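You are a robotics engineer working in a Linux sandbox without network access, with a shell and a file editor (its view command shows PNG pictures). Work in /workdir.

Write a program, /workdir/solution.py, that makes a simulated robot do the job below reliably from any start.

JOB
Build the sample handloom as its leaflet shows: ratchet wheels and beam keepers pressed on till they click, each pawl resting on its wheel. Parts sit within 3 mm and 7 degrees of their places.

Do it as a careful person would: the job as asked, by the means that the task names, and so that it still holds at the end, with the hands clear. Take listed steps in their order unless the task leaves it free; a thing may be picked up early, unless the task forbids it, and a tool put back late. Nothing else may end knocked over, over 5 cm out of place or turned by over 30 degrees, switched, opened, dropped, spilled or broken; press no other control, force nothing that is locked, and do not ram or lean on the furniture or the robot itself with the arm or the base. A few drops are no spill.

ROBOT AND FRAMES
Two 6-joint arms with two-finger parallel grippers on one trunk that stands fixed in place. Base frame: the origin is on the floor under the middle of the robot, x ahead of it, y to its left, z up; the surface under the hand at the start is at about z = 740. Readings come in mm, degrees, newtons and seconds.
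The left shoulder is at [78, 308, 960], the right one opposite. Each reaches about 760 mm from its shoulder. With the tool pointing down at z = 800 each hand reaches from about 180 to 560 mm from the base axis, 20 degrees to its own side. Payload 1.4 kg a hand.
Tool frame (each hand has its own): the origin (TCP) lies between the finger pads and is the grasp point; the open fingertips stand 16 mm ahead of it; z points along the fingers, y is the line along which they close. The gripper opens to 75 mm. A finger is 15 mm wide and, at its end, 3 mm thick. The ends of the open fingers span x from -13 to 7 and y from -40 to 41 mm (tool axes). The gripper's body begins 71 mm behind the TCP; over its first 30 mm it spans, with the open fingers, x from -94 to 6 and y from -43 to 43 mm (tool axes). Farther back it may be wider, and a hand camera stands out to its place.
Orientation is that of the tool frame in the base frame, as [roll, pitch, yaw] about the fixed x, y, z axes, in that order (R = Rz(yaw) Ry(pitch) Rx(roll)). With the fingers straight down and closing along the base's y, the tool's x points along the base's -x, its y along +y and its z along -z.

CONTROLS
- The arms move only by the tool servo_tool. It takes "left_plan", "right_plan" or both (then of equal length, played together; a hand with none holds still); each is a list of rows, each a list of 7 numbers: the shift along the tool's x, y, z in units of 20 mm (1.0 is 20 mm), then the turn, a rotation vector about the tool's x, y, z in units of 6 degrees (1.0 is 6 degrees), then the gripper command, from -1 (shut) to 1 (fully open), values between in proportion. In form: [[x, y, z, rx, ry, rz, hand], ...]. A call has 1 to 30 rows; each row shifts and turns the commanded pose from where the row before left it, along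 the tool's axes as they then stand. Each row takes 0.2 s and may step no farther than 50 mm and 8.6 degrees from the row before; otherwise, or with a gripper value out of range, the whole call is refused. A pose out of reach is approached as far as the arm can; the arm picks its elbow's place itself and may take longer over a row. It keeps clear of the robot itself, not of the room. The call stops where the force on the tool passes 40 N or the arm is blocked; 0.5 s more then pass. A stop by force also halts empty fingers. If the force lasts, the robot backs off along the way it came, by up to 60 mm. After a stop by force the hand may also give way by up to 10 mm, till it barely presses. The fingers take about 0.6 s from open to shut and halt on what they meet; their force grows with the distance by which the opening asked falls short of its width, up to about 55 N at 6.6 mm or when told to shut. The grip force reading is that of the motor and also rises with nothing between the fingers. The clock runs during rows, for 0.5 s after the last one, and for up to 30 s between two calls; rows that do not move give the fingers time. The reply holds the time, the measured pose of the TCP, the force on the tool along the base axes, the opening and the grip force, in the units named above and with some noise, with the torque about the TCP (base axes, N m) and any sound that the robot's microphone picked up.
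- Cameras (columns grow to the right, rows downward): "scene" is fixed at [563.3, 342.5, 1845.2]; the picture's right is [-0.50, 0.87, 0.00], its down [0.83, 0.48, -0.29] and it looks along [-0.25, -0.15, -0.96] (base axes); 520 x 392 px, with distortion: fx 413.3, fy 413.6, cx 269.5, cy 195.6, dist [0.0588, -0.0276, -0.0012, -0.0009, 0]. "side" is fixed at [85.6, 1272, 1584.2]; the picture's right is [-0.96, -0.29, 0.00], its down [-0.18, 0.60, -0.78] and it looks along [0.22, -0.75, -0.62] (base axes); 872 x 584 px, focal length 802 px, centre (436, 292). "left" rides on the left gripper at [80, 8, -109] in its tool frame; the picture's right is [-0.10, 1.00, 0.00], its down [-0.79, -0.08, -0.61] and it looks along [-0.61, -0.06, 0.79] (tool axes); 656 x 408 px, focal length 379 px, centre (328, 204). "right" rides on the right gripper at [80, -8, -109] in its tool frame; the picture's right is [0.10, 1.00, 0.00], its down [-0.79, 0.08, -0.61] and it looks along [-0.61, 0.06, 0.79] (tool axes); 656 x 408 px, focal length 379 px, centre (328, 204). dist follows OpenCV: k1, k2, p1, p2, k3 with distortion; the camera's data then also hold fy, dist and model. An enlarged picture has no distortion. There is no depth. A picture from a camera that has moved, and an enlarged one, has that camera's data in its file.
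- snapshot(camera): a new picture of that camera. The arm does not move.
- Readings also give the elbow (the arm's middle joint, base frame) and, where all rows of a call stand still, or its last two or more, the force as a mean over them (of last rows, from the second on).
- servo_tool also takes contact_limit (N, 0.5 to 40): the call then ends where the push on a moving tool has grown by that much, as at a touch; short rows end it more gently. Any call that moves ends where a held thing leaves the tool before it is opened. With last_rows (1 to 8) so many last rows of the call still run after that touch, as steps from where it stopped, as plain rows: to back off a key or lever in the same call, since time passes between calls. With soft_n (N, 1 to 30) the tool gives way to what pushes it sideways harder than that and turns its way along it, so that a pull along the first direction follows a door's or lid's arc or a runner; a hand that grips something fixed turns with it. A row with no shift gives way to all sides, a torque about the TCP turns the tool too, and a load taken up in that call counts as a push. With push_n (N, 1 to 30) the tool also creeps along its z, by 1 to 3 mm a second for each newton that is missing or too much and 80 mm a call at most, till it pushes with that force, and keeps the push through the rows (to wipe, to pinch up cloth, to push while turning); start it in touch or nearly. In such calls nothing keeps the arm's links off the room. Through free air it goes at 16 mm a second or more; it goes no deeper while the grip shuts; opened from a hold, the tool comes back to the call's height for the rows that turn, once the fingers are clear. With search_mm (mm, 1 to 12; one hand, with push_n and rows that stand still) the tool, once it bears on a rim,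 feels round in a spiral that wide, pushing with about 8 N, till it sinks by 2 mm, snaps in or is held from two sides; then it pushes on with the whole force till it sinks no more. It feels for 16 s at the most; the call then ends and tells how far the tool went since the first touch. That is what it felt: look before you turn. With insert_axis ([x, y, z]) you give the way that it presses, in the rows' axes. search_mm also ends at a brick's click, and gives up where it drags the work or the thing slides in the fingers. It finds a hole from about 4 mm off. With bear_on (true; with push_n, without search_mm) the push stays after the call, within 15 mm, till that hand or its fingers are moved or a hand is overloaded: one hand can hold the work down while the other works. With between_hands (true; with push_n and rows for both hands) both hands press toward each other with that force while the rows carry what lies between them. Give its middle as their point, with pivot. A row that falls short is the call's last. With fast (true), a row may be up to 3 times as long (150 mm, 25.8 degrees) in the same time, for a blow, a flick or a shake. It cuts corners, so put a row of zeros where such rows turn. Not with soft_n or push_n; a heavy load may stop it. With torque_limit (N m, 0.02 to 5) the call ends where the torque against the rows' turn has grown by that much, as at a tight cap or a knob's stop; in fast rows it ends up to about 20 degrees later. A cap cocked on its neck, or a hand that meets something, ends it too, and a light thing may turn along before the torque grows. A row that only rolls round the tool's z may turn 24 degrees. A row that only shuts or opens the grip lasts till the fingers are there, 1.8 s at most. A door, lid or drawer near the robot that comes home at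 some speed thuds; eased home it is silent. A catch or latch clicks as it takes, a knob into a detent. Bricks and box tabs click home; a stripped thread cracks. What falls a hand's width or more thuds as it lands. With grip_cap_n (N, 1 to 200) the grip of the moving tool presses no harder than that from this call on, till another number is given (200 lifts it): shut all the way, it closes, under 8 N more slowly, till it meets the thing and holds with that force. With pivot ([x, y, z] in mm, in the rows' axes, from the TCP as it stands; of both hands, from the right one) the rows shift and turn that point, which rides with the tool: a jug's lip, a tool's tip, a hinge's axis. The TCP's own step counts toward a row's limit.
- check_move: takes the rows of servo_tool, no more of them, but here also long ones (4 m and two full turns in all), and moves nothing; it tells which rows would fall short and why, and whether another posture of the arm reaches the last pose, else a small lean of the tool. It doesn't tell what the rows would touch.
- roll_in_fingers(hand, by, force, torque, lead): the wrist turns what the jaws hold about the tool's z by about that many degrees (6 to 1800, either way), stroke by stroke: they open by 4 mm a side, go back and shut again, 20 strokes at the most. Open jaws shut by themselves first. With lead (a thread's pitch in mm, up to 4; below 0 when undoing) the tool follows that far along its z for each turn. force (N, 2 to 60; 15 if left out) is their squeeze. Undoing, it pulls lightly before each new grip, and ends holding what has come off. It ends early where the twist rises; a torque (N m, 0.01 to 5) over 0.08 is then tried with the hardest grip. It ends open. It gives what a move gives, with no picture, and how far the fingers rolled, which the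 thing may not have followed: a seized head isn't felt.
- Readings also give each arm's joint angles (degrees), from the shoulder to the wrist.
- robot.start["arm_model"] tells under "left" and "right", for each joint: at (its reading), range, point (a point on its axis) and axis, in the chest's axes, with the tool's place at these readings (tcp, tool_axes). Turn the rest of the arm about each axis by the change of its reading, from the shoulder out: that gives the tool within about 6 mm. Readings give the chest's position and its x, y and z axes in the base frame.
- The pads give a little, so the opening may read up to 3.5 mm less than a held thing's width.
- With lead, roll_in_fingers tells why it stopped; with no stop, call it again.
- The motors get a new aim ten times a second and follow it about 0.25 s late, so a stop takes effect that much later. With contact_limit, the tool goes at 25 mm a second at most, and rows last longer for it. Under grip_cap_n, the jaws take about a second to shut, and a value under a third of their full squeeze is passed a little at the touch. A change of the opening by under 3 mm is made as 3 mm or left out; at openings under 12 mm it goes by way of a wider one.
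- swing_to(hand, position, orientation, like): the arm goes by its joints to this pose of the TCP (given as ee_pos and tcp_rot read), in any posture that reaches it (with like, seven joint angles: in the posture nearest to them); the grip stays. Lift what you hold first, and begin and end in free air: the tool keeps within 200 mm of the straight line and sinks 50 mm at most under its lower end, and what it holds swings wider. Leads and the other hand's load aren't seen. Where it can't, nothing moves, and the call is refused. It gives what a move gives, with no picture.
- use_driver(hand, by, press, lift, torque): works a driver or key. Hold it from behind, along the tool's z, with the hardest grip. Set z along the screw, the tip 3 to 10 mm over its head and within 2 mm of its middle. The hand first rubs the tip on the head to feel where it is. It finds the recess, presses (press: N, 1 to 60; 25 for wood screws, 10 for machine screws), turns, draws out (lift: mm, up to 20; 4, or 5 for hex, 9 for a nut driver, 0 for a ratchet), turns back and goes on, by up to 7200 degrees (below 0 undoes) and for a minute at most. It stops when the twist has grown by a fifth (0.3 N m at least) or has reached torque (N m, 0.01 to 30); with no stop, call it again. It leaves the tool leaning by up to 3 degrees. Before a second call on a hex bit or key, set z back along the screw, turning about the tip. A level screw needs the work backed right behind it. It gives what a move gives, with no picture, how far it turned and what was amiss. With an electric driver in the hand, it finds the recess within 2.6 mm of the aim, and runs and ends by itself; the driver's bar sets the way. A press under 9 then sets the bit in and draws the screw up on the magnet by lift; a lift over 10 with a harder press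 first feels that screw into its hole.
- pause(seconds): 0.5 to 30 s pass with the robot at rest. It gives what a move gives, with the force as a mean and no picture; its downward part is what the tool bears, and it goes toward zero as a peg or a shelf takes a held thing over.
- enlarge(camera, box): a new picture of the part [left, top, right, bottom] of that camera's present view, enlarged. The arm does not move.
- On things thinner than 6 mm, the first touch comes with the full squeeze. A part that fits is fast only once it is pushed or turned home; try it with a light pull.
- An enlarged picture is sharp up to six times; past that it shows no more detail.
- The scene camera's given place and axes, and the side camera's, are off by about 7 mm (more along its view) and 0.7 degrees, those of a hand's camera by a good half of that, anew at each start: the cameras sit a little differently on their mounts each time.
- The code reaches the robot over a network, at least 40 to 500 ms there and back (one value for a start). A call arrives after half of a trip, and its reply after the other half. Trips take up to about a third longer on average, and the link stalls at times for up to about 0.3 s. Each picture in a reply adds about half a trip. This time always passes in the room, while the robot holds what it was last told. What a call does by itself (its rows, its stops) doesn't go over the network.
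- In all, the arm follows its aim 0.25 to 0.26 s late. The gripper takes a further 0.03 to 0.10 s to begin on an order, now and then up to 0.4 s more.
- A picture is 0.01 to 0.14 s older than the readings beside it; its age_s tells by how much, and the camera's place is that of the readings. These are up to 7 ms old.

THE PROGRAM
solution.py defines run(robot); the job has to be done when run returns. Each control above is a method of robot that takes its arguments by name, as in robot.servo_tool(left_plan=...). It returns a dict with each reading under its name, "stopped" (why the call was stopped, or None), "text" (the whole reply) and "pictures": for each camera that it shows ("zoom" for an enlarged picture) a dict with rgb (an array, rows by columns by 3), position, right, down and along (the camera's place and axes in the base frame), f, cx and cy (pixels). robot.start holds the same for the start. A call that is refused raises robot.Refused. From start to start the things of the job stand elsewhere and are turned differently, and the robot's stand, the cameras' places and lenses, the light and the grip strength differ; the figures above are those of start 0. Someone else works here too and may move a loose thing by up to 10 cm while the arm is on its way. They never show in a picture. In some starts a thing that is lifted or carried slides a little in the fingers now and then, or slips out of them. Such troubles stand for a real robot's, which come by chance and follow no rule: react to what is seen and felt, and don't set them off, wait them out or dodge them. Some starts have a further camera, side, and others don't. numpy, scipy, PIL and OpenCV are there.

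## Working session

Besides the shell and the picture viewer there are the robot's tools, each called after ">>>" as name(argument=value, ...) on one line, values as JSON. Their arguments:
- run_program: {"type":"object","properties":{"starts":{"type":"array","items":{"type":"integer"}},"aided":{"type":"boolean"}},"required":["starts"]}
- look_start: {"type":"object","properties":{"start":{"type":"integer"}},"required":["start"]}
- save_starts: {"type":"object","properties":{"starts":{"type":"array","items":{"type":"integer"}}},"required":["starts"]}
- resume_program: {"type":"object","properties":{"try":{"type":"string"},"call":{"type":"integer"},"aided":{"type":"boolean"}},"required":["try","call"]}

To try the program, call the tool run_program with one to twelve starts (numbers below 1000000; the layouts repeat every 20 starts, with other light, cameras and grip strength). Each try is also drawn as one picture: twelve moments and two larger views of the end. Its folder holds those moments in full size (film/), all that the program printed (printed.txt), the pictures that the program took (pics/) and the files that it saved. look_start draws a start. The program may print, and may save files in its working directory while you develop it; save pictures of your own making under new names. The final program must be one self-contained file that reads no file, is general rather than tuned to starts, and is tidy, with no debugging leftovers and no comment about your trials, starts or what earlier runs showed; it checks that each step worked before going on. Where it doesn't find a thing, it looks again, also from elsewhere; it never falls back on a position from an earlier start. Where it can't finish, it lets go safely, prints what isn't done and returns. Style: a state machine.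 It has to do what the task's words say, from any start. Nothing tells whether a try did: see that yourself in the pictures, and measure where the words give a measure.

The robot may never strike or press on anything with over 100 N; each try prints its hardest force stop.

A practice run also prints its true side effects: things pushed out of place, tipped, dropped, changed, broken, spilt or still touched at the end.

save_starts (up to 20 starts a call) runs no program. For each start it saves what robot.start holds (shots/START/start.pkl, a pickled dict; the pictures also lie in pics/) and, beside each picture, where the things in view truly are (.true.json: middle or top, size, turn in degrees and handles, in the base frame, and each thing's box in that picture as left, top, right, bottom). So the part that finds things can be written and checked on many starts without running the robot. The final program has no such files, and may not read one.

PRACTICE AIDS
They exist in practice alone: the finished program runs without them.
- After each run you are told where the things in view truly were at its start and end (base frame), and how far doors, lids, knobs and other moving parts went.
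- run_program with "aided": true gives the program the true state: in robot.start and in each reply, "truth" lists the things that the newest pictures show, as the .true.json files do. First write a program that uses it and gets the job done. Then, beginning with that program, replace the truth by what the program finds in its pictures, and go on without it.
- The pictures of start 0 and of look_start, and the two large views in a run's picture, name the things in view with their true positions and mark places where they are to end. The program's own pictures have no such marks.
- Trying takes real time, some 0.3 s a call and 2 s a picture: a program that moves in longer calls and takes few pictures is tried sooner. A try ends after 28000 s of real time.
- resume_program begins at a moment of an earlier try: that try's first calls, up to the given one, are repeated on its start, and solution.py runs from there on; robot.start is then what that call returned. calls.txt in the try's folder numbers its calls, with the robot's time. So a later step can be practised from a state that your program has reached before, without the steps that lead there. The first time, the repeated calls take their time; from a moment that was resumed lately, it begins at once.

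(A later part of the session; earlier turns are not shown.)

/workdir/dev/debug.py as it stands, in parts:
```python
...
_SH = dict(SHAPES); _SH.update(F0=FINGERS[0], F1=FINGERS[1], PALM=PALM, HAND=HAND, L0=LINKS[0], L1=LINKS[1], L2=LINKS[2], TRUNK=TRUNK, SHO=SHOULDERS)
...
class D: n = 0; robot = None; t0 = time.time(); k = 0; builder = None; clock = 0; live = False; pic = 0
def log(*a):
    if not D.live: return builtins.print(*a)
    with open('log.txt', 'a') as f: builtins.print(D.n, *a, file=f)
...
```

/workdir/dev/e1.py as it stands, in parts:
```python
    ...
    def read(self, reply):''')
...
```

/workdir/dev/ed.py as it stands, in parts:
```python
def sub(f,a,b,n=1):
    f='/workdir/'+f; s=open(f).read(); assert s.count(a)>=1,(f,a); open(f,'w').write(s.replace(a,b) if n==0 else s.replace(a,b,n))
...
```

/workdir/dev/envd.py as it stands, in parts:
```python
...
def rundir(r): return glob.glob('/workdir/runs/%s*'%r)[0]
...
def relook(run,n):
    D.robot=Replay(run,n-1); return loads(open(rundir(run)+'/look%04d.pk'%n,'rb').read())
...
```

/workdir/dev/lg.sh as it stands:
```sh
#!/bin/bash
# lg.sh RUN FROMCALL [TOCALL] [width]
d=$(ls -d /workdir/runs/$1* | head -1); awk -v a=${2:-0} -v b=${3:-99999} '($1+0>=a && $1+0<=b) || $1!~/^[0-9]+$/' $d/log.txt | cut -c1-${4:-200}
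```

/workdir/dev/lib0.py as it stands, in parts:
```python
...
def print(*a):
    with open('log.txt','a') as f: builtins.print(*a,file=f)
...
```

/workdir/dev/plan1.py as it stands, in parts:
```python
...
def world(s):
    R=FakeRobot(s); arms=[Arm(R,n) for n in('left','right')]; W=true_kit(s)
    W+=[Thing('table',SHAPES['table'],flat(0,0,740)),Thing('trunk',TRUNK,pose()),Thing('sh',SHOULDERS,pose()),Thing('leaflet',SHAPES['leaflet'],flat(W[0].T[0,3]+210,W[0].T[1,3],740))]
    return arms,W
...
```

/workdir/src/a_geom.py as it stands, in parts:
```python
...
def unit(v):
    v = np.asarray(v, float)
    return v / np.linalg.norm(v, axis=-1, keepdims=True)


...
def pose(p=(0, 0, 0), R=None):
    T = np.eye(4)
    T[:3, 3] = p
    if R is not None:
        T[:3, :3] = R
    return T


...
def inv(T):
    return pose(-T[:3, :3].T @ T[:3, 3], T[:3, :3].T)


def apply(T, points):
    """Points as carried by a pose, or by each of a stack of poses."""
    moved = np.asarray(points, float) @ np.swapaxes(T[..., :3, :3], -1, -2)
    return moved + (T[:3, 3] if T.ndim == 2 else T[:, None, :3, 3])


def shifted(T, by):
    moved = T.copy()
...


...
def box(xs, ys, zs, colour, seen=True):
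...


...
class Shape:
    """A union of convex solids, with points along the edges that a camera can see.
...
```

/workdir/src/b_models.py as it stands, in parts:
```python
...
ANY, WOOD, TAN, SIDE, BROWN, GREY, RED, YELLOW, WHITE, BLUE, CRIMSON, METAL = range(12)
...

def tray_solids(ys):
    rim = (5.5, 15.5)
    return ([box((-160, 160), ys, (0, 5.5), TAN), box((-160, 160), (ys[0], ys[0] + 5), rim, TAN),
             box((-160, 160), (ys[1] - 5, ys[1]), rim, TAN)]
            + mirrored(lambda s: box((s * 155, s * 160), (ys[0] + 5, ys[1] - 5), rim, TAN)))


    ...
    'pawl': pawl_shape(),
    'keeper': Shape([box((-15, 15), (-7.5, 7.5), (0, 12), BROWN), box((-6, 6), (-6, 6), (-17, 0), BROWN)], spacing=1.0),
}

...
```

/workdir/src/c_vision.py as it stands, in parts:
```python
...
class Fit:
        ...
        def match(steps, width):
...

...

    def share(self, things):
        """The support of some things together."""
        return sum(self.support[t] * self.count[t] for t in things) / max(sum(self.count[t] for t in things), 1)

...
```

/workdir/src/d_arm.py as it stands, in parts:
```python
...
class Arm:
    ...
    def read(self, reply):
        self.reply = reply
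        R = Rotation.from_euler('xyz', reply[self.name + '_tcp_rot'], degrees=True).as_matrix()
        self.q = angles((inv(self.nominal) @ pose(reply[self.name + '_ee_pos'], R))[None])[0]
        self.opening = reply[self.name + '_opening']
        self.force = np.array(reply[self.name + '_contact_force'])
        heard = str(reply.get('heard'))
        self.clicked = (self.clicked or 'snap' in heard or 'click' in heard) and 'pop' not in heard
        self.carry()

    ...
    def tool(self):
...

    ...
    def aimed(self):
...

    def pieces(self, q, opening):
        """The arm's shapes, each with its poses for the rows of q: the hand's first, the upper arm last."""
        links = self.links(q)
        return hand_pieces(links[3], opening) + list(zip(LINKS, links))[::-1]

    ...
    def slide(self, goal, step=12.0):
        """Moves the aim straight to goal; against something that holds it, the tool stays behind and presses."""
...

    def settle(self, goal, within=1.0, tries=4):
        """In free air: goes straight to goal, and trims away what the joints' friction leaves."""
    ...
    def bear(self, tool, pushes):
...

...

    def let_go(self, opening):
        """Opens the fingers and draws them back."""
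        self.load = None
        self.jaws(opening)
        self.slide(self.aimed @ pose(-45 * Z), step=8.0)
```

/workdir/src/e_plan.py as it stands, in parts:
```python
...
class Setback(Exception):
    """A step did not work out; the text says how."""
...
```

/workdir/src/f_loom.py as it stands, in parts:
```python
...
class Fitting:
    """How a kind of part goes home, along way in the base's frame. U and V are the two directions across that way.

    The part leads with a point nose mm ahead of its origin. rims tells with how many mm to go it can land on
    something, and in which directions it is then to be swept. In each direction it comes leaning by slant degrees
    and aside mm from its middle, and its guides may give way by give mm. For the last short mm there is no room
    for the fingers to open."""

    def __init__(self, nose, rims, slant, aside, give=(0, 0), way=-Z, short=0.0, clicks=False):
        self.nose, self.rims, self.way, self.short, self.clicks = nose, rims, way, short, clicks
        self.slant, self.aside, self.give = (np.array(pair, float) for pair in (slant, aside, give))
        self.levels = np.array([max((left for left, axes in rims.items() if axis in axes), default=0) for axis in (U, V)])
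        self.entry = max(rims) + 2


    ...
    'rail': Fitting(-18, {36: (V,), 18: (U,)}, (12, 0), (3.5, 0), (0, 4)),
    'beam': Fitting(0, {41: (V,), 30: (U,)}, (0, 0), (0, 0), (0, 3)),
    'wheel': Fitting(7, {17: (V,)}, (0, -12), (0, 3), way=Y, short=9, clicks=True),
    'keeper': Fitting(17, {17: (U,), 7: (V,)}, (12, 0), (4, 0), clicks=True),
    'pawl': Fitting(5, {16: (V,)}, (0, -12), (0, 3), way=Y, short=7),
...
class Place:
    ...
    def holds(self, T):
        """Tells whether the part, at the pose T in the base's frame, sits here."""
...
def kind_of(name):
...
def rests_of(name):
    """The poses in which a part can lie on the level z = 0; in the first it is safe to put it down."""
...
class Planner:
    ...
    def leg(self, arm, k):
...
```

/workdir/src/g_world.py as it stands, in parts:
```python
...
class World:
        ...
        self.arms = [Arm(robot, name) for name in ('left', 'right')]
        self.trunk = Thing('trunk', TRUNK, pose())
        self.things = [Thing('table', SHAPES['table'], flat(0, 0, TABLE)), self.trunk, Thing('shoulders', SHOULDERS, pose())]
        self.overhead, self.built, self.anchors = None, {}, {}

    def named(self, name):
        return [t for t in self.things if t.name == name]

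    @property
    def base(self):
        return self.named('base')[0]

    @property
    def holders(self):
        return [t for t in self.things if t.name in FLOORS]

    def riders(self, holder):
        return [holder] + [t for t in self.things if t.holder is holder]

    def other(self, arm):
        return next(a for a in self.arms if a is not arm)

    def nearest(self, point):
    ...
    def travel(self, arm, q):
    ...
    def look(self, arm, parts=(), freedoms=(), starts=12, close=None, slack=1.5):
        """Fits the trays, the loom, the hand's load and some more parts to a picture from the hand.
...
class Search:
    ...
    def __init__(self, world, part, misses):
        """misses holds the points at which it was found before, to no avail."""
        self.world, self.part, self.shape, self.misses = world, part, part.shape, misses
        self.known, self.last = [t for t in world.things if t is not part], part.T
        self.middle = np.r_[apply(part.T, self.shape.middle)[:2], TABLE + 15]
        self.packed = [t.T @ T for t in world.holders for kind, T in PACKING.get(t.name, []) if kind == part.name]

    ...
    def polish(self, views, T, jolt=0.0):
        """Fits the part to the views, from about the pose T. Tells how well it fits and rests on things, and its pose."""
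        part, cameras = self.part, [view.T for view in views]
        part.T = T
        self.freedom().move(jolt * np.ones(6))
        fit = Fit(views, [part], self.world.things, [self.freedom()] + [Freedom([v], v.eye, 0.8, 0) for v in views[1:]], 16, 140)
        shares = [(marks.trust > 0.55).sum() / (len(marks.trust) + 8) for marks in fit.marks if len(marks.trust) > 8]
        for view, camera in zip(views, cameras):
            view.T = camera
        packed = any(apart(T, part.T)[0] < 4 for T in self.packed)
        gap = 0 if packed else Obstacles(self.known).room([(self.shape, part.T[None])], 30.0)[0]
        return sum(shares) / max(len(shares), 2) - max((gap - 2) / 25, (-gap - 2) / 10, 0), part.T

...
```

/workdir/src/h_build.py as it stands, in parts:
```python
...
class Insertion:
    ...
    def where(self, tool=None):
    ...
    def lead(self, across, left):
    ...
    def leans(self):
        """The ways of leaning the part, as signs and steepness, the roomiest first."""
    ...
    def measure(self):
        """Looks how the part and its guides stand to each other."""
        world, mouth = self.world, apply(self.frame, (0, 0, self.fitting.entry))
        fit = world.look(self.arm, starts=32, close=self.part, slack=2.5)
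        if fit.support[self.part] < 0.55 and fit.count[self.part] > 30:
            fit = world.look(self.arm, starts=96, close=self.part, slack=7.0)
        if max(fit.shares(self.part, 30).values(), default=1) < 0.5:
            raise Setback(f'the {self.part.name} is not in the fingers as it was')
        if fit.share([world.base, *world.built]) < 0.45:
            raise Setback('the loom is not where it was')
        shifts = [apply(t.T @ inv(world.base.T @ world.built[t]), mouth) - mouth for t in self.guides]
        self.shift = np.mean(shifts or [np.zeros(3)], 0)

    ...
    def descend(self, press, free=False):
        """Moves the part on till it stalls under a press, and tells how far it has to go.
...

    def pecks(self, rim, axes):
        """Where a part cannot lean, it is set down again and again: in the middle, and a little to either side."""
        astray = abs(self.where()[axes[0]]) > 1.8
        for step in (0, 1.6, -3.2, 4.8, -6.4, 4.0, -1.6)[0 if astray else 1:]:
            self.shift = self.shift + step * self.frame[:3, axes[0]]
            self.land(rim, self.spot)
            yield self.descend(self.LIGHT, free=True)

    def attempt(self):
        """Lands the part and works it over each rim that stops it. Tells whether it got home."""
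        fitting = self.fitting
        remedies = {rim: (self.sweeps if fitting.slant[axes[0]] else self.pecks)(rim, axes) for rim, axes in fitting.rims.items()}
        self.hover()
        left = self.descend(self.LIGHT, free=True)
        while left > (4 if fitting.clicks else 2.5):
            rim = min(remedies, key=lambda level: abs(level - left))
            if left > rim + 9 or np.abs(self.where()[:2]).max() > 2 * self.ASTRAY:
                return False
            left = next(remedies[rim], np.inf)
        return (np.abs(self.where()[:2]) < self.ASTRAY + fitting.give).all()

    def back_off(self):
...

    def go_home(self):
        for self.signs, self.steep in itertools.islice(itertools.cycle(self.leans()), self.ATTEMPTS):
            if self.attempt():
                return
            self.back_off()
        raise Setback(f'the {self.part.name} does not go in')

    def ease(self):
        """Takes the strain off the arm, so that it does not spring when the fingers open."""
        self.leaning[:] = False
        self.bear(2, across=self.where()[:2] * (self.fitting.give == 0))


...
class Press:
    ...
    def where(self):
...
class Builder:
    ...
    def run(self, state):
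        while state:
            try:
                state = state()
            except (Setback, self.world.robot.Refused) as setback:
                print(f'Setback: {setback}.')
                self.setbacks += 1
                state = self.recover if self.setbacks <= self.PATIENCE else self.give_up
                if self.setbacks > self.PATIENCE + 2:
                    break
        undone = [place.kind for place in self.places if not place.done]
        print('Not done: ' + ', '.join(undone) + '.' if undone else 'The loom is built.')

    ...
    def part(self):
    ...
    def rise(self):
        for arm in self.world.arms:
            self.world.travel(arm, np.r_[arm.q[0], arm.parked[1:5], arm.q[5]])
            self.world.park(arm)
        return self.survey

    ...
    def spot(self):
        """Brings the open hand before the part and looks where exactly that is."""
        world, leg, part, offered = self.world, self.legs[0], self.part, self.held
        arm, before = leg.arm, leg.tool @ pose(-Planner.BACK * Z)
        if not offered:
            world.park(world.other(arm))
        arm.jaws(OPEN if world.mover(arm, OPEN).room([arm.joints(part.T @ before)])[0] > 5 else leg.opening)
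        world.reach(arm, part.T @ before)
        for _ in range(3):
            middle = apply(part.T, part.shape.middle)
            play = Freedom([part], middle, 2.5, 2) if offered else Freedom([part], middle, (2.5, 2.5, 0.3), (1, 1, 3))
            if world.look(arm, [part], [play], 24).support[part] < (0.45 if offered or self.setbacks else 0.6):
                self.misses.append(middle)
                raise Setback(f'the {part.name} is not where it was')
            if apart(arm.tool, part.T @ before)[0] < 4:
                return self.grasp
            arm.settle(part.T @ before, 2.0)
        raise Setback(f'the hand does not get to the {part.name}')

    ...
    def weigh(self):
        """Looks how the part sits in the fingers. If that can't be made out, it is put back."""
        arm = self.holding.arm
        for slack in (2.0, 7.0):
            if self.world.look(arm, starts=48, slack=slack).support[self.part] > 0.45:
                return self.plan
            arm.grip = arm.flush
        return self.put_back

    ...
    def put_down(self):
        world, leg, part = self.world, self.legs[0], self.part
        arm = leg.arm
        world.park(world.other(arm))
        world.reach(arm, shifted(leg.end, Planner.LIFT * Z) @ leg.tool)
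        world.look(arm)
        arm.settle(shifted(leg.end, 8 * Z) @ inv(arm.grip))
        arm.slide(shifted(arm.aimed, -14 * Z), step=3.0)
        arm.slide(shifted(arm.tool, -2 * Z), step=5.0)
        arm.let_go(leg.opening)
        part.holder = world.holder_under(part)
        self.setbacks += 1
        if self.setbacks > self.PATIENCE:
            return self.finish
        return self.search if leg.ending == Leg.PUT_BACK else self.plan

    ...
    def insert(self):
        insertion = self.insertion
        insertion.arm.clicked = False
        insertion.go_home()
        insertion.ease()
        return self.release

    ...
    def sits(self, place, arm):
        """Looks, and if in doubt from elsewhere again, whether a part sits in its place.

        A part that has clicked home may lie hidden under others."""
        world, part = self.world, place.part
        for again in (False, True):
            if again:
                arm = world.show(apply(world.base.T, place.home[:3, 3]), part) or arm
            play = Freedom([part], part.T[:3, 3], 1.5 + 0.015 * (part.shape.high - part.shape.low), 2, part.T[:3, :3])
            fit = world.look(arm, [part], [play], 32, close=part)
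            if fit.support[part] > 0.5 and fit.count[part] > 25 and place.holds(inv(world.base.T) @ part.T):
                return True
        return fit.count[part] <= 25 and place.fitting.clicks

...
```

View /workdir/v/a.png

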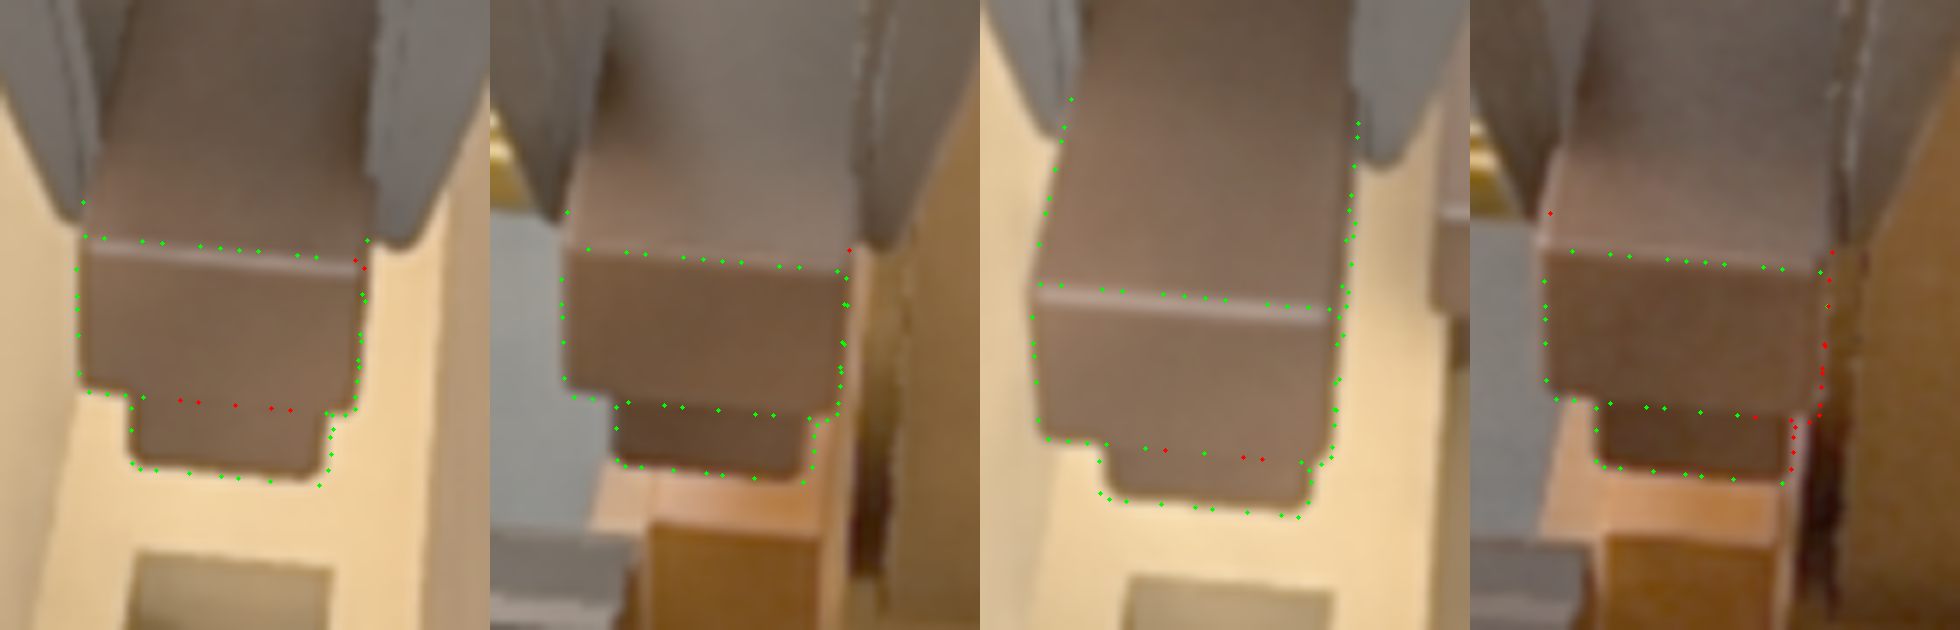

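```bash
cd /workdir && cat > dev/t.py <<'E'
exec(open('/workdir/dev/envd.py').read())
import re
D.quiet=True
cases=[('4',1019),('60',1041),('61',1013),('62',1004),('73',900),('79',965),('74',841),('63',843),('69',946),('72',1405),('74',1269),('79',1108),('61',1183),('60',1304)]
for sx,sy,sz in ((0,0,0),(.15,.15,.15),(.3,.15,.3),(.3,.3,.3),(.4,.2,.4)):
    _SH['keeper']=Shape([box((-15+sx, 15-sx), (-7.5+sy, 7.5-sy), (sz, 12-sz), BROWN), box((-6+sx, 6-sx), (-6+sy, 6-sy), (-17+sz, sz), BROWN)], spacing=1.0)
    out=[]
    for s,n in cases:
        run='050_start'+s; d=rundir(run)
        fs=sorted(f for f in glob.glob(d+'/look*.pk') if int(f[-7:-3])<n); k0=int(fs[-1][-7:-3])
        res=[]
        for mono in (True,False):
            w,a,k=relook(run,k0); arm=a[0]
            if not mono and not w.other(arm).watching: res.append(np.nan); continue
            for it in range(3):
                D.robot.n=k0-1
                if mono: w.other(arm).watching=False
                w.look(*a,**k)
            eye=unit(arm.grip[:3,3]-arm.mount[:3,3]); p=apply(arm.grip,(0,0,-5))-apply(arm.flush,(0,0,-5)); res.append(p@eye)
        out.append('%.1f'%res[0] if np.isnan(res[1]) else '%.1f/%.1f'%tuple(res))
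    print((sx,sy,sz),' '.join(out),flush=True)
E
time python3 dev/t.py
```

```text
(0, 0, 0) 4.2 4.2 4.0 5.9 4.0 2.5 -0.1 0.0/-1.2 1.8/-2.3 -0.1/-0.8 -3.0/-5.8 -3.6/-6.4 -3.3/-4.9 0.6/0.9
(0.15, 0.15, 0.15) 1.7 2.4 1.8 3.8 2.0 0.8 -1.4 -0.2/-1.2 -0.3/-2.4 -0.8/-1.2 -4.9/-6.0 -5.9/-6.8 -5.2/-4.8 0.8/0.9
(0.3, 0.15, 0.3) 0.3 1.0 -0.0 2.1 0.2 -0.9 -2.3 -0.7/-1.1 -2.1/-2.5 -1.2/-1.6 -6.7/-6.2 -9.8/-7.0 -6.1/-4.8 1.1/0.9
(0.3, 0.3, 0.3) -0.3 0.8 -0.3 1.7 0.1 -1.0 -2.1 -0.6/-1.2 -2.9/-2.6 -1.4/-1.8 -7.0/-6.2 -7.8/-7.0 -5.1/-4.9 0.7/0.8
(0.4, 0.2, 0.4) -1.1 -0.3 -1.3 0.7 -1.0 -2.1 -3.4 -0.7/-1.1 -3.3/-2.6 -1.5/-1.8 -7.8/-6.3 -11.0/-7.0 -7.2/-4.9 1.1/0.9
real	6m56.178s
user	6m50.374s
sys	0m3.214s
```

```bash
cd /workdir && cat > dev/e1.py <<'E'
exec(open('/workdir/dev/ed.py').read())
sub(B,"""def tray_solids(ys):""","""def keeper_shape():
    \"\"\"With its rounded edges it looks a quarter of a mm smaller all round than it is.\"\"\"
    return Shape([box((-14.75, 14.75), (-7.25, 7.25), (0.25, 11.75), BROWN),
                  box((-5.75, 5.75), (-5.75, 5.75), (-16.75, 0.25), BROWN)], spacing=1.0)


def tray_solids(ys):""")
sub(B,"""    'keeper': Shape([box((-15, 15), (-7.5, 7.5), (0, 12), BROWN), box((-6, 6), (-6, 6), (-17, 0), BROWN)], spacing=1.0),
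""","""    'keeper': keeper_shape(),
""")
E
cat dev/ed.py; bash dev/lg.sh 050_start60 1595 1640 200 | grep -v TEXT | grep -E "==|PLAN|EXAM|SETB|GUESS"
cat > dev/t2.py <<'E'
exec(open('/workdir/dev/envd.py').read())
import re,collections
D.quiet=True
cases=collections.defaultdict(list)
for d in sorted(glob.glob('/workdir/runs/050_start*')):
    lines=open(d+'/log.txt').read().split('\n')
    for i,l in enumerate(lines):
        m=re.match(r'(\d+) == insert (.*) clock',l)
        if m: cases[m.group(2).split()[-1]].append((d.split('/')[-1],int(m.group(1))))
for kind,cs in cases.items():
    if kind=='keeper': continue
    out=[]
    for run,n in cs[::max(1,len(cs)//9)]:
        k0=int(sorted(f for f in glob.glob(rundir(run)+'/look*.pk') if int(f[-7:-3])>n)[0][-7:-3]); res=[]
        for mono in (False,True):
            w,a,k=relook(run,k0); arm=a[0]
            if not mono and not w.other(arm).watching: break
            for it in range(3):
                D.robot.n=k0-1
                if mono: w.other(arm).watching=False
                w.look(*a,**k)
            res.append((inv(w.base.T)@arm.load.T,w.base.T[:3,:3].T@unit(arm.tool[:3,3]-(arm.tool@arm.mount)[:3,3]),apply(inv(arm.grip),(0,0,16))))
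        if len(res)==2:
            p=apply(res[1][0],res[0][2])-apply(res[0][0],res[0][2]); out.append(p@res[0][1])
    print(kind,np.array(out),'mean %.1f'%np.mean(out),flush=True)
E
time python3 dev/t2.py
```

```text
def sub(f,a,b,n=1):
    f='/workdir/'+f; s=open(f).read(); assert s.count(a)>=1,(f,a); open(f,'w').write(s.replace(a,b) if n==0 else s.replace(a,b,n))
def cut(f,a,b,new):
    f='/workdir/'+f; s=open(f).read(); i=s.index(a); j=s.index(b,i) if b else len(s); open(f,'w').write(s[:i]+new+s[j:])
A,B,C,D,E,F,G,H=['src/'+x+'.py' for x in 'a_geom b_models c_vision d_arm e_plan f_loom g_world h_build'.split()]
1595 == choose heddle clock 2598 real 2051
1595 == plan shuttle clock 2598 real 2051
1595    PLAN shuttle 3.6 [('left', 'place')]
1595 == spot shuttle clock 2598 real 2052
1599    SETBACK the shuttle is not where it was
1599 == recover shuttle clock 2614 real 2057
1603 == search shuttle clock 2620 real 2059
1609    GUESSES (array([ 345.7, -166. ,  755. ]), ['0.83 [ 347.4 -164.4  755. ]'])
1616    EXAMINE ('0.65', 'from', array([ 345.7, -166. ,  755.5]), 'to', array([ 348.2, -166. ,  755.4]), 'up', [0.01, -0.52, -0.85])
1616 == plan shuttle clock 2645 real 2090
1616    PLAN shuttle inf []
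1616    PLAN shuttle inf []
1616    SETBACK there is no way to bring the shuttle to its place
1616 == recover shuttle clock 2645 real 2091
1620 == search shuttle clock 2667 real 2097
1625    GUESSES (array([ 347.6, -166.7,  755. ]), ['0.82 [ 349.2 -168.7  755. ]'])
1632    EXAMINE ('0.67', 'from', array([ 347.6, -166.7,  755.4]), 'to', array([ 348.3, -165.9,  754.2]), 'up', [0.02, 0.02, 1.0])
1632 == plan shuttle clock 2687 real 2124
1632    PLAN shuttle 6.3 [('left', 'place')]
1632 == spot shuttle clock 2687 real 2125
1640 == grasp shuttle clock 2720 real 2136
side [ 0.6  0.9  0.7  0.1  1.1  0.4  1.6  0.6  0.9 -0.1 -1.4  0.8] mean 0.5
post [ 1.4 -0.3  1.2  1.6  0.7  0.4  0.1  1.5  0.   1.8  0.6  1.2] mean 0.9
rail [ 0.3  5.1  1.4  2.7  4.6  3.  -1.8  0.  -1.5 -1.9  0.9 -0.6] mean 1.0
beam [ 1.   0.7 -0.   0.1 -0.8 -0.3 -0.8  0.5 -0.5 -1.1 -1.1  0.7 -0.3] mean -0.2
wheel [-0.9 -2.5 -1.2 -1.4 -0.6 -2.3 -1.5 -2.7  0.9 -1.5 -0.9] mean -1.3
pawl [-2.6 -2.4 -2.  -1.1 -2.1 -0.5  1.  -0.2 -1.7  0.5 -1. ] mean -1.1
heddle [ 1.7  5.2  3.8  1.9  2.9  3.9  0.9  1.3  2.2 -1.4] mean 2.2
Still running in the background as job /tmp/bash_jobs.1000/63d75c5e6104 (pid 14350).
```

```bash
cd /workdir && cat >> dev/e1.py <<'E'
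sub(D,"""pose(reply[self.name + '_ee_pos'], R))[None])[0]""","""pose(reply[self.name + '_ee_pos'], R))[None], np.inf)[0]""")
sub(D,"""    def pieces(self, q, opening):
""","""    @property
    def raised(self):
        \"\"\"The readings with the hand drawn up from where it is.\"\"\"
        return np.r_[self.q[0], self.parked[1:5], self.q[5]]

    def pieces(self, q, opening):
""")
sub(H,"self.world.travel(arm, np.r_[arm.q[0], arm.parked[1:5], arm.q[5]])","self.world.travel(arm, arm.raised)")
sub(H,"except (Setback, self.world.robot.Refused) as setback:","except (Setback, ValueError, self.world.robot.Refused) as setback:")
# hidden parts
sub(C,"""    def share(self, things):""","""    def hides(self, thing):
        \"\"\"Whether too little of a thing is in view to tell anything by.\"\"\"
        return self.count[thing] < 25

    def share(self, things):""")
sub(H,"""        \"\"\"Brings the open hand before the part and looks where exactly that is.\"\"\"
""","""        \"\"\"Brings the open hand before the part and looks where exactly that is. If it is hidden, the fingers will tell.\"\"\"
""")
sub(H,"""            if world.look(arm, [part], [play], 24).support[part] < (0.45 if offered or self.setbacks else 0.6):
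""","""            fit = world.look(arm, [part], [play], 24)
            if not fit.hides(part) and fit.support[part] < (0.45 if offered or self.setbacks else 0.6):
""")
sub(H,"""        for slack in (2.0, 7.0):
            if self.world.look(arm, starts=48, slack=slack).support[self.part] > 0.45:
                return self.plan
            arm.grip = arm.flush
""","""        for slack in (2.0, 4.0, 7.0):
            fit = self.world.look(arm, starts=48, slack=slack)
            if fit.hides(self.part):
                self.world.travel(arm, arm.raised)
            elif fit.support[self.part] > 0.45:
                return self.plan
            arm.grip = arm.flush
""")
sub(H,"""            if fit.support[part] > 0.5 and fit.count[part] > 25 and place.holds(inv(world.base.T) @ part.T):
                return True
        return fit.count[part] <= 25 and place.fitting.clicks""","""            if fit.support[part] > 0.5 and not fit.hides(part) and place.holds(inv(world.base.T) @ part.T):
                return True
        return fit.hides(part) and place.fitting.clicks""")
sub(H,"if fit.support[self.part] < 0.55 and fit.count[self.part] > 30:","if fit.support[self.part] < 0.55 and not fit.hides(self.part):")
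# enough
sub(F,"""    for the fingers to open.\"\"\"

    def __init__(self, nose, rims, slant, aside, give=(0, 0), way=-Z, short=0.0, clicks=False):
        self.nose, self.rims, self.way, self.short, self.clicks = nose, rims, way, short, clicks
""","""    for the fingers to open, and it may be let go with enough mm to go.\"\"\"

    def __init__(self, nose, rims, slant, aside, give=(0, 0), way=-Z, short=0.0, enough=2.5, clicks=False):
        self.nose, self.rims, self.way, self.short, self.enough, self.clicks = nose, rims, way, short, enough, clicks
""")
sub(F,"(0, 0), (0, 0), (0, 3)),","(0, 0), (0, 0), (0, 3), enough=12),")
sub(F,"(12, 0), (4, 0), clicks=True),","(12, 0), (4, 0), enough=4, clicks=True),")
sub(H,"while left > (4 if fitting.clicks else 2.5):","while left > fitting.enough:")
# regrasp after a failed insertion
sub(H,"""    def go_home(self):
        for self.signs, self.steep in itertools.islice(itertools.cycle(self.leans()), self.ATTEMPTS):
            if self.attempt():
                return
            self.back_off()
        raise Setback(f'the {self.part.name} does not go in')
""","""    def go_home(self):
        for self.signs, self.steep in itertools.islice(itertools.cycle(self.leans()), self.ATTEMPTS):
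            if self.attempt():
                return True
            self.back_off()
        return False
""")
sub(H,"""        insertion.go_home()
        insertion.ease()
""","""        if not insertion.go_home():
            self.holding.fits = False
            raise Setback(f'the {self.part.name} does not go in with this grip')
        insertion.ease()
""")
sub(H,"""    def ease(self):
        self.leaning[:] = False
        self.bear(0)
        for _ in range(0 if""","""    def pecks(self, rim, axes):
        \"\"\"A part that stalls in its notch may have turned in the fingers, so it is looked at first.\"\"\"
        self.bear(0)
        self.measure()
        yield self.descend(self.FIRM)
        yield from super().pecks(rim, axes)

    def attempt(self):
        \"\"\"A part that sticks in its notch stays there, since it would pull the loom's side up with it.\"\"\"
        if super().attempt():
            return True
        self.bear(0)
        at = self.where()
        self.lead(at[:2], at[2] + 4.5)
        return self.where()[2] < at[2] + 1.8 and at[2] < self.fitting.entry - 7

    def ease(self):
        self.leaning[:] = False
        self.bear(0)
        for _ in range(0 if""")
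# put_down
sub(H,"""        arm.settle(shifted(leg.end, 8 * Z) @ inv(arm.grip))
        arm.slide(shifted(arm.aimed, -14 * Z), step=3.0)
        arm.slide(shifted(arm.tool, -2 * Z), step=5.0)
        arm.let_go""","""        arm.settle(shifted(leg.end, 24 * Z) @ inv(arm.grip))
        arm.set_down(36.0)
        arm.let_go""")
sub(D,"""    def let_go(self, opening):""","""    def set_down(self, most):
        \"\"\"Lowers the load by up to so many mm, till it rests on something.\"\"\"
        lag = self.tool[2, 3] - self.aimed[2, 3]
        for _ in np.arange(0, most, 4.0):
            self.slide(shifted(self.aimed, -4 * Z))
            if self.tool[2, 3] - self.aimed[2, 3] > lag + 5.5:
                break
        self.slide(shifted(self.tool, -2 * Z), step=5.0)

    def let_go(self, opening):""")
# rests
sub(G,"""        self.packed = [t.T @ T for""","""        self.ups = np.array([(T @ alike)[2, :3] for T in rests_of(part.name) for alike in kind_of(part.name).alike])
        self.packed = [t.T @ T for""")
sub(G,"""        return sum(shares) / max(len(shares), 2) - max((gap - 2) / 25, (-gap - 2) / 10, 0), part.T""","""        resting = 0.02 * np.sign((self.ups @ part.T[2, :3]).max() - 0.98) - max((gap - 2) / 25, (-gap - 2) / 10, 0)
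        return sum(shares) / max(len(shares), 2) + resting, part.T""")
E
python3 dev/e1.py && grep -l "leaves the tool\|left the tool\|no longer\|slipped\|has left" runs/0[3-5]*/log.txt; grep -h STOPPED runs/0[3-5]*/log.txt | sed -E 's/^[0-9]+ +//; s/row [0-9]+/row N/; s/\((left|right) hand\)//' | cut -c1-120 | sort | uniq -c | sort -rn | head; sed -n 150,200p dev/debug.py; cat dev/mk.py
```

```text
runs/043_start4/log.txt
runs/050_start4/log.txt
      4 STOPPED stopped in row N : the arm was blocked; the commanded pose is now the measured one
      3 STOPPED stopped in row N : the arm was blocked (hand on something outside); the commanded pose is now the measured one
      2 STOPPED stopped in row N : the held thing left the tool; the commanded pose is now the measured one
      1 STOPPED stopped in row N : the force on the tool passed its limit at 40 N (the readings are from after the stop); the co
    def g(s, *a, **k):
        r = f(s, *a, **k)
        if name == 'guesses': r = list(r)
        log('   ' + name.upper(), fmt(s, r, *a)); return r
    setattr(cls, name, g)
_tr(Search, 'guesses', lambda s, r, v, c: (c, ['%.2f %s' % (x, T[:3, 3]) for x, T in sorted(r, key=lambda g: -g[0])[:1]]))
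_tr(Search, 'examine', lambda s, r, g: ('%.2f' % r[0], 'from', g[:3, 3], 'to', r[1][:3, 3], 'up', r[1][2, :3].round(2).tolist()))
_tr(Builder, 'effort', lambda s, r, T: '%s %.0f %.1f' % (T[:2, 3], heading(T), r))
_tr(Planner, 'plan', lambda s, r, *a: '%s %.1f %s' % (s.part.name, r[0], [(l.arm.name, l.ending) for l in r[1]]))

_ident = Search.identify
def _ident2(s, views, guess):
    live, D.live, quiet = D.live, False, getattr(D, 'quiet', False)
    if live:
        pack = [(dict(v.__dict__, rgb=None), cv2.imencode('.png', v.rgb.round().astype(np.uint8))[1]) for v in views]
        open('ident%04d.pk' % D.n, 'wb').write(dumps((s, pack, guess, D.robot.truth)))
    D.quiet = True; t0 = time.time()
    try:
        r = _ident(s, views, guess); keep = s.part.T; s.polish(views, r[1]); s.part.T = keep
    finally: D.live, D.quiet = live, quiet
    if live:
        log('   ident %.0fs' % (time.time() - t0), [(int((m.trust > .55).sum()), len(m.trust)) for m in D.fit.marks])
        cv2.imwrite('z_id%04d.jpg' % D.n, np.hstack([cv2.resize(overlay(D.fit, v), (int(300 * v.size[0] / v.size[1]), 300)) for v in views]), [1, 80])
    return r
Search.identify = _ident2
# mk.py [final] [resume=RUN:CALL] [stop=expr] [exp=file]
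import sys,glob,re,base64,json,os,cv2
a=dict((x.split('=',1)+[1])[:2] for x in sys.argv[1:])
src='\n\n'.join(open(f).read().strip('\n')+'\n' for f in sorted(glob.glob('/workdir/src/*.py')))
if 'final' not in a:
    b=src[src.index('class Builder'):]
    states=sorted(set(re.findall(r'self\.(\w+)\b(?!\(|\.|\[)',' '.join(re.findall(r'return .*',b))))&set(re.findall(r'def (\w+)\(self\)',b))|{'rise','recover','give_up'}); states=[x for x in states if x not in('held','part','places')]
    head='\nSTATES=%r\nSTOP=%s\nEXPERIMENT=None\nRESUME=None\n'%(states,'lambda s,name:'+a['stop'] if 'stop' in a else None)
    if 'resume' in a:
        run,call=a['resume'].split(':'); d=glob.glob('/workdir/runs/%s*'%run)[0]
        f=sorted(glob.glob(d+'/state%04d_*.pk'%int(call.split('_')[0])),key=os.path.getmtime); f=[x for x in f if '_' not in call or x.endswith(call.split('_',1)[1]+'.pk')][0]
        start=d.split('start')[-1]; cams={}
        for c in('scene','left','right'):
            g=[x for x in sorted(glob.glob('/workdir/runs/*_start%s/pics/000_%s.json'%(start,c)))][0]
            j=json.load(open(g)); j['rgb']=cv2.imread(g[:-4]+'png').shape; cams[c]=j
        head+='RESUME=%r\nCAMS=%r\n'%(base64.b64encode(open(f,'rb').read()),cams); print('resume',os.path.basename(d),os.path.basename(f))
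    src+=head+open('/workdir/dev/debug.py').read()
    if 'exp' in a: src+='\n'+open(a['exp']).read()
compile(src,'s','exec'); open(a.get('out','/workdir/solution.py'),'w').write(src); print(len(src.split('\n')),'lines')
```

```bash
cd /workdir && tail -3 /tmp/bash_jobs.1000/63d75c5e6104/stdout; for r in 043_start4 050_start4; do grep -v TEXT runs/$r/log.txt | grep -B4 -A22 "STOPPED.*left the tool" | grep -E "==|PLAN|EXAM|STOPP|GUESS" | cut -c1-170; echo; done; grep -h TEXT runs/050_start4/log.txt | grep -i "thud\|land" | cut -c1-300 | head -3
```

```text
pawl [-2.6 -2.4 -2.  -1.1 -2.1 -0.5  1.  -0.2 -1.7  0.5 -1. ] mean -1.1
heddle [ 1.7  5.2  3.8  1.9  2.9  3.9  0.9  1.3  2.2 -1.4] mean 2.2
shuttle [0.7 1.5 3.1 3.1 2.1 0.1 2.9 2.5 1. ] mean 1.9
561 == plan rail clock 698 real 728
561    PLAN rail 0.1 [('left', 'place')]
561 == carry rail clock 698 real 728
562    STOPPED stopped in row 1 (left hand): the held thing left the tool; the commanded pose is now the measured one
562 == recover rail clock 699 real 729
567 == search rail clock 704 real 732
572    GUESSES (array([379.3, 516.7, 755. ]), ['0.75 [377.3 525.  745.5]'])
576    EXAMINE ('0.59', 'from', array([377.3, 525. , 745.5]), 'to', array([371.9, 519.5, 761.8]), 'up', [-0.23, -0.24, 0.94])
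578    GUESSES (array([417.4, 753.7, 755. ]), ['0.72 [343.1 876.6 745. ]'])

730 == plan wheel clock 958 real 900
730    PLAN wheel 1.9 [('left', 'place')]
730 == carry wheel clock 958 real 900
732    STOPPED stopped in row 14 (left hand): the held thing left the tool; the commanded pose is now the measured one
732 == recover wheel clock 966 real 906
737 == search wheel clock 972 real 908
742    GUESSES (array([375.6,  31.5, 755. ]), ['0.78 [400.9  42.8 747. ]'])
750    EXAMINE ('0.86', 'from', array([400.9,  42.8, 747. ]), 'to', array([403. ,  46.6, 759.6]), 'up', [0.46, 0.53, 0.71])
750 == plan wheel clock 988 real 932
750    PLAN wheel 8.8 [('right', 'pass'), ('left', 'place')]
750 == spot wheel clock 988 real 933
757 == grasp wheel clock 1013 real 942
764 == weigh wheel clock 1021 real 947
765 == plan wheel clock 1021 real 948
765    PLAN wheel 7.0 [('right', 'pass'), ('left', 'place')]
765 == offer wheel clock 1021 real 948

732    TEXT ['heard: thud'] {'stopped': 'stopped in row 14 (left hand): the held thing left the tool; the commanded pose is now the measured one', 'heard': 'thud', 'stopped in row 14 (left hand)': 'the held thing left the tool; the commanded pose is now the measured one'}
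```

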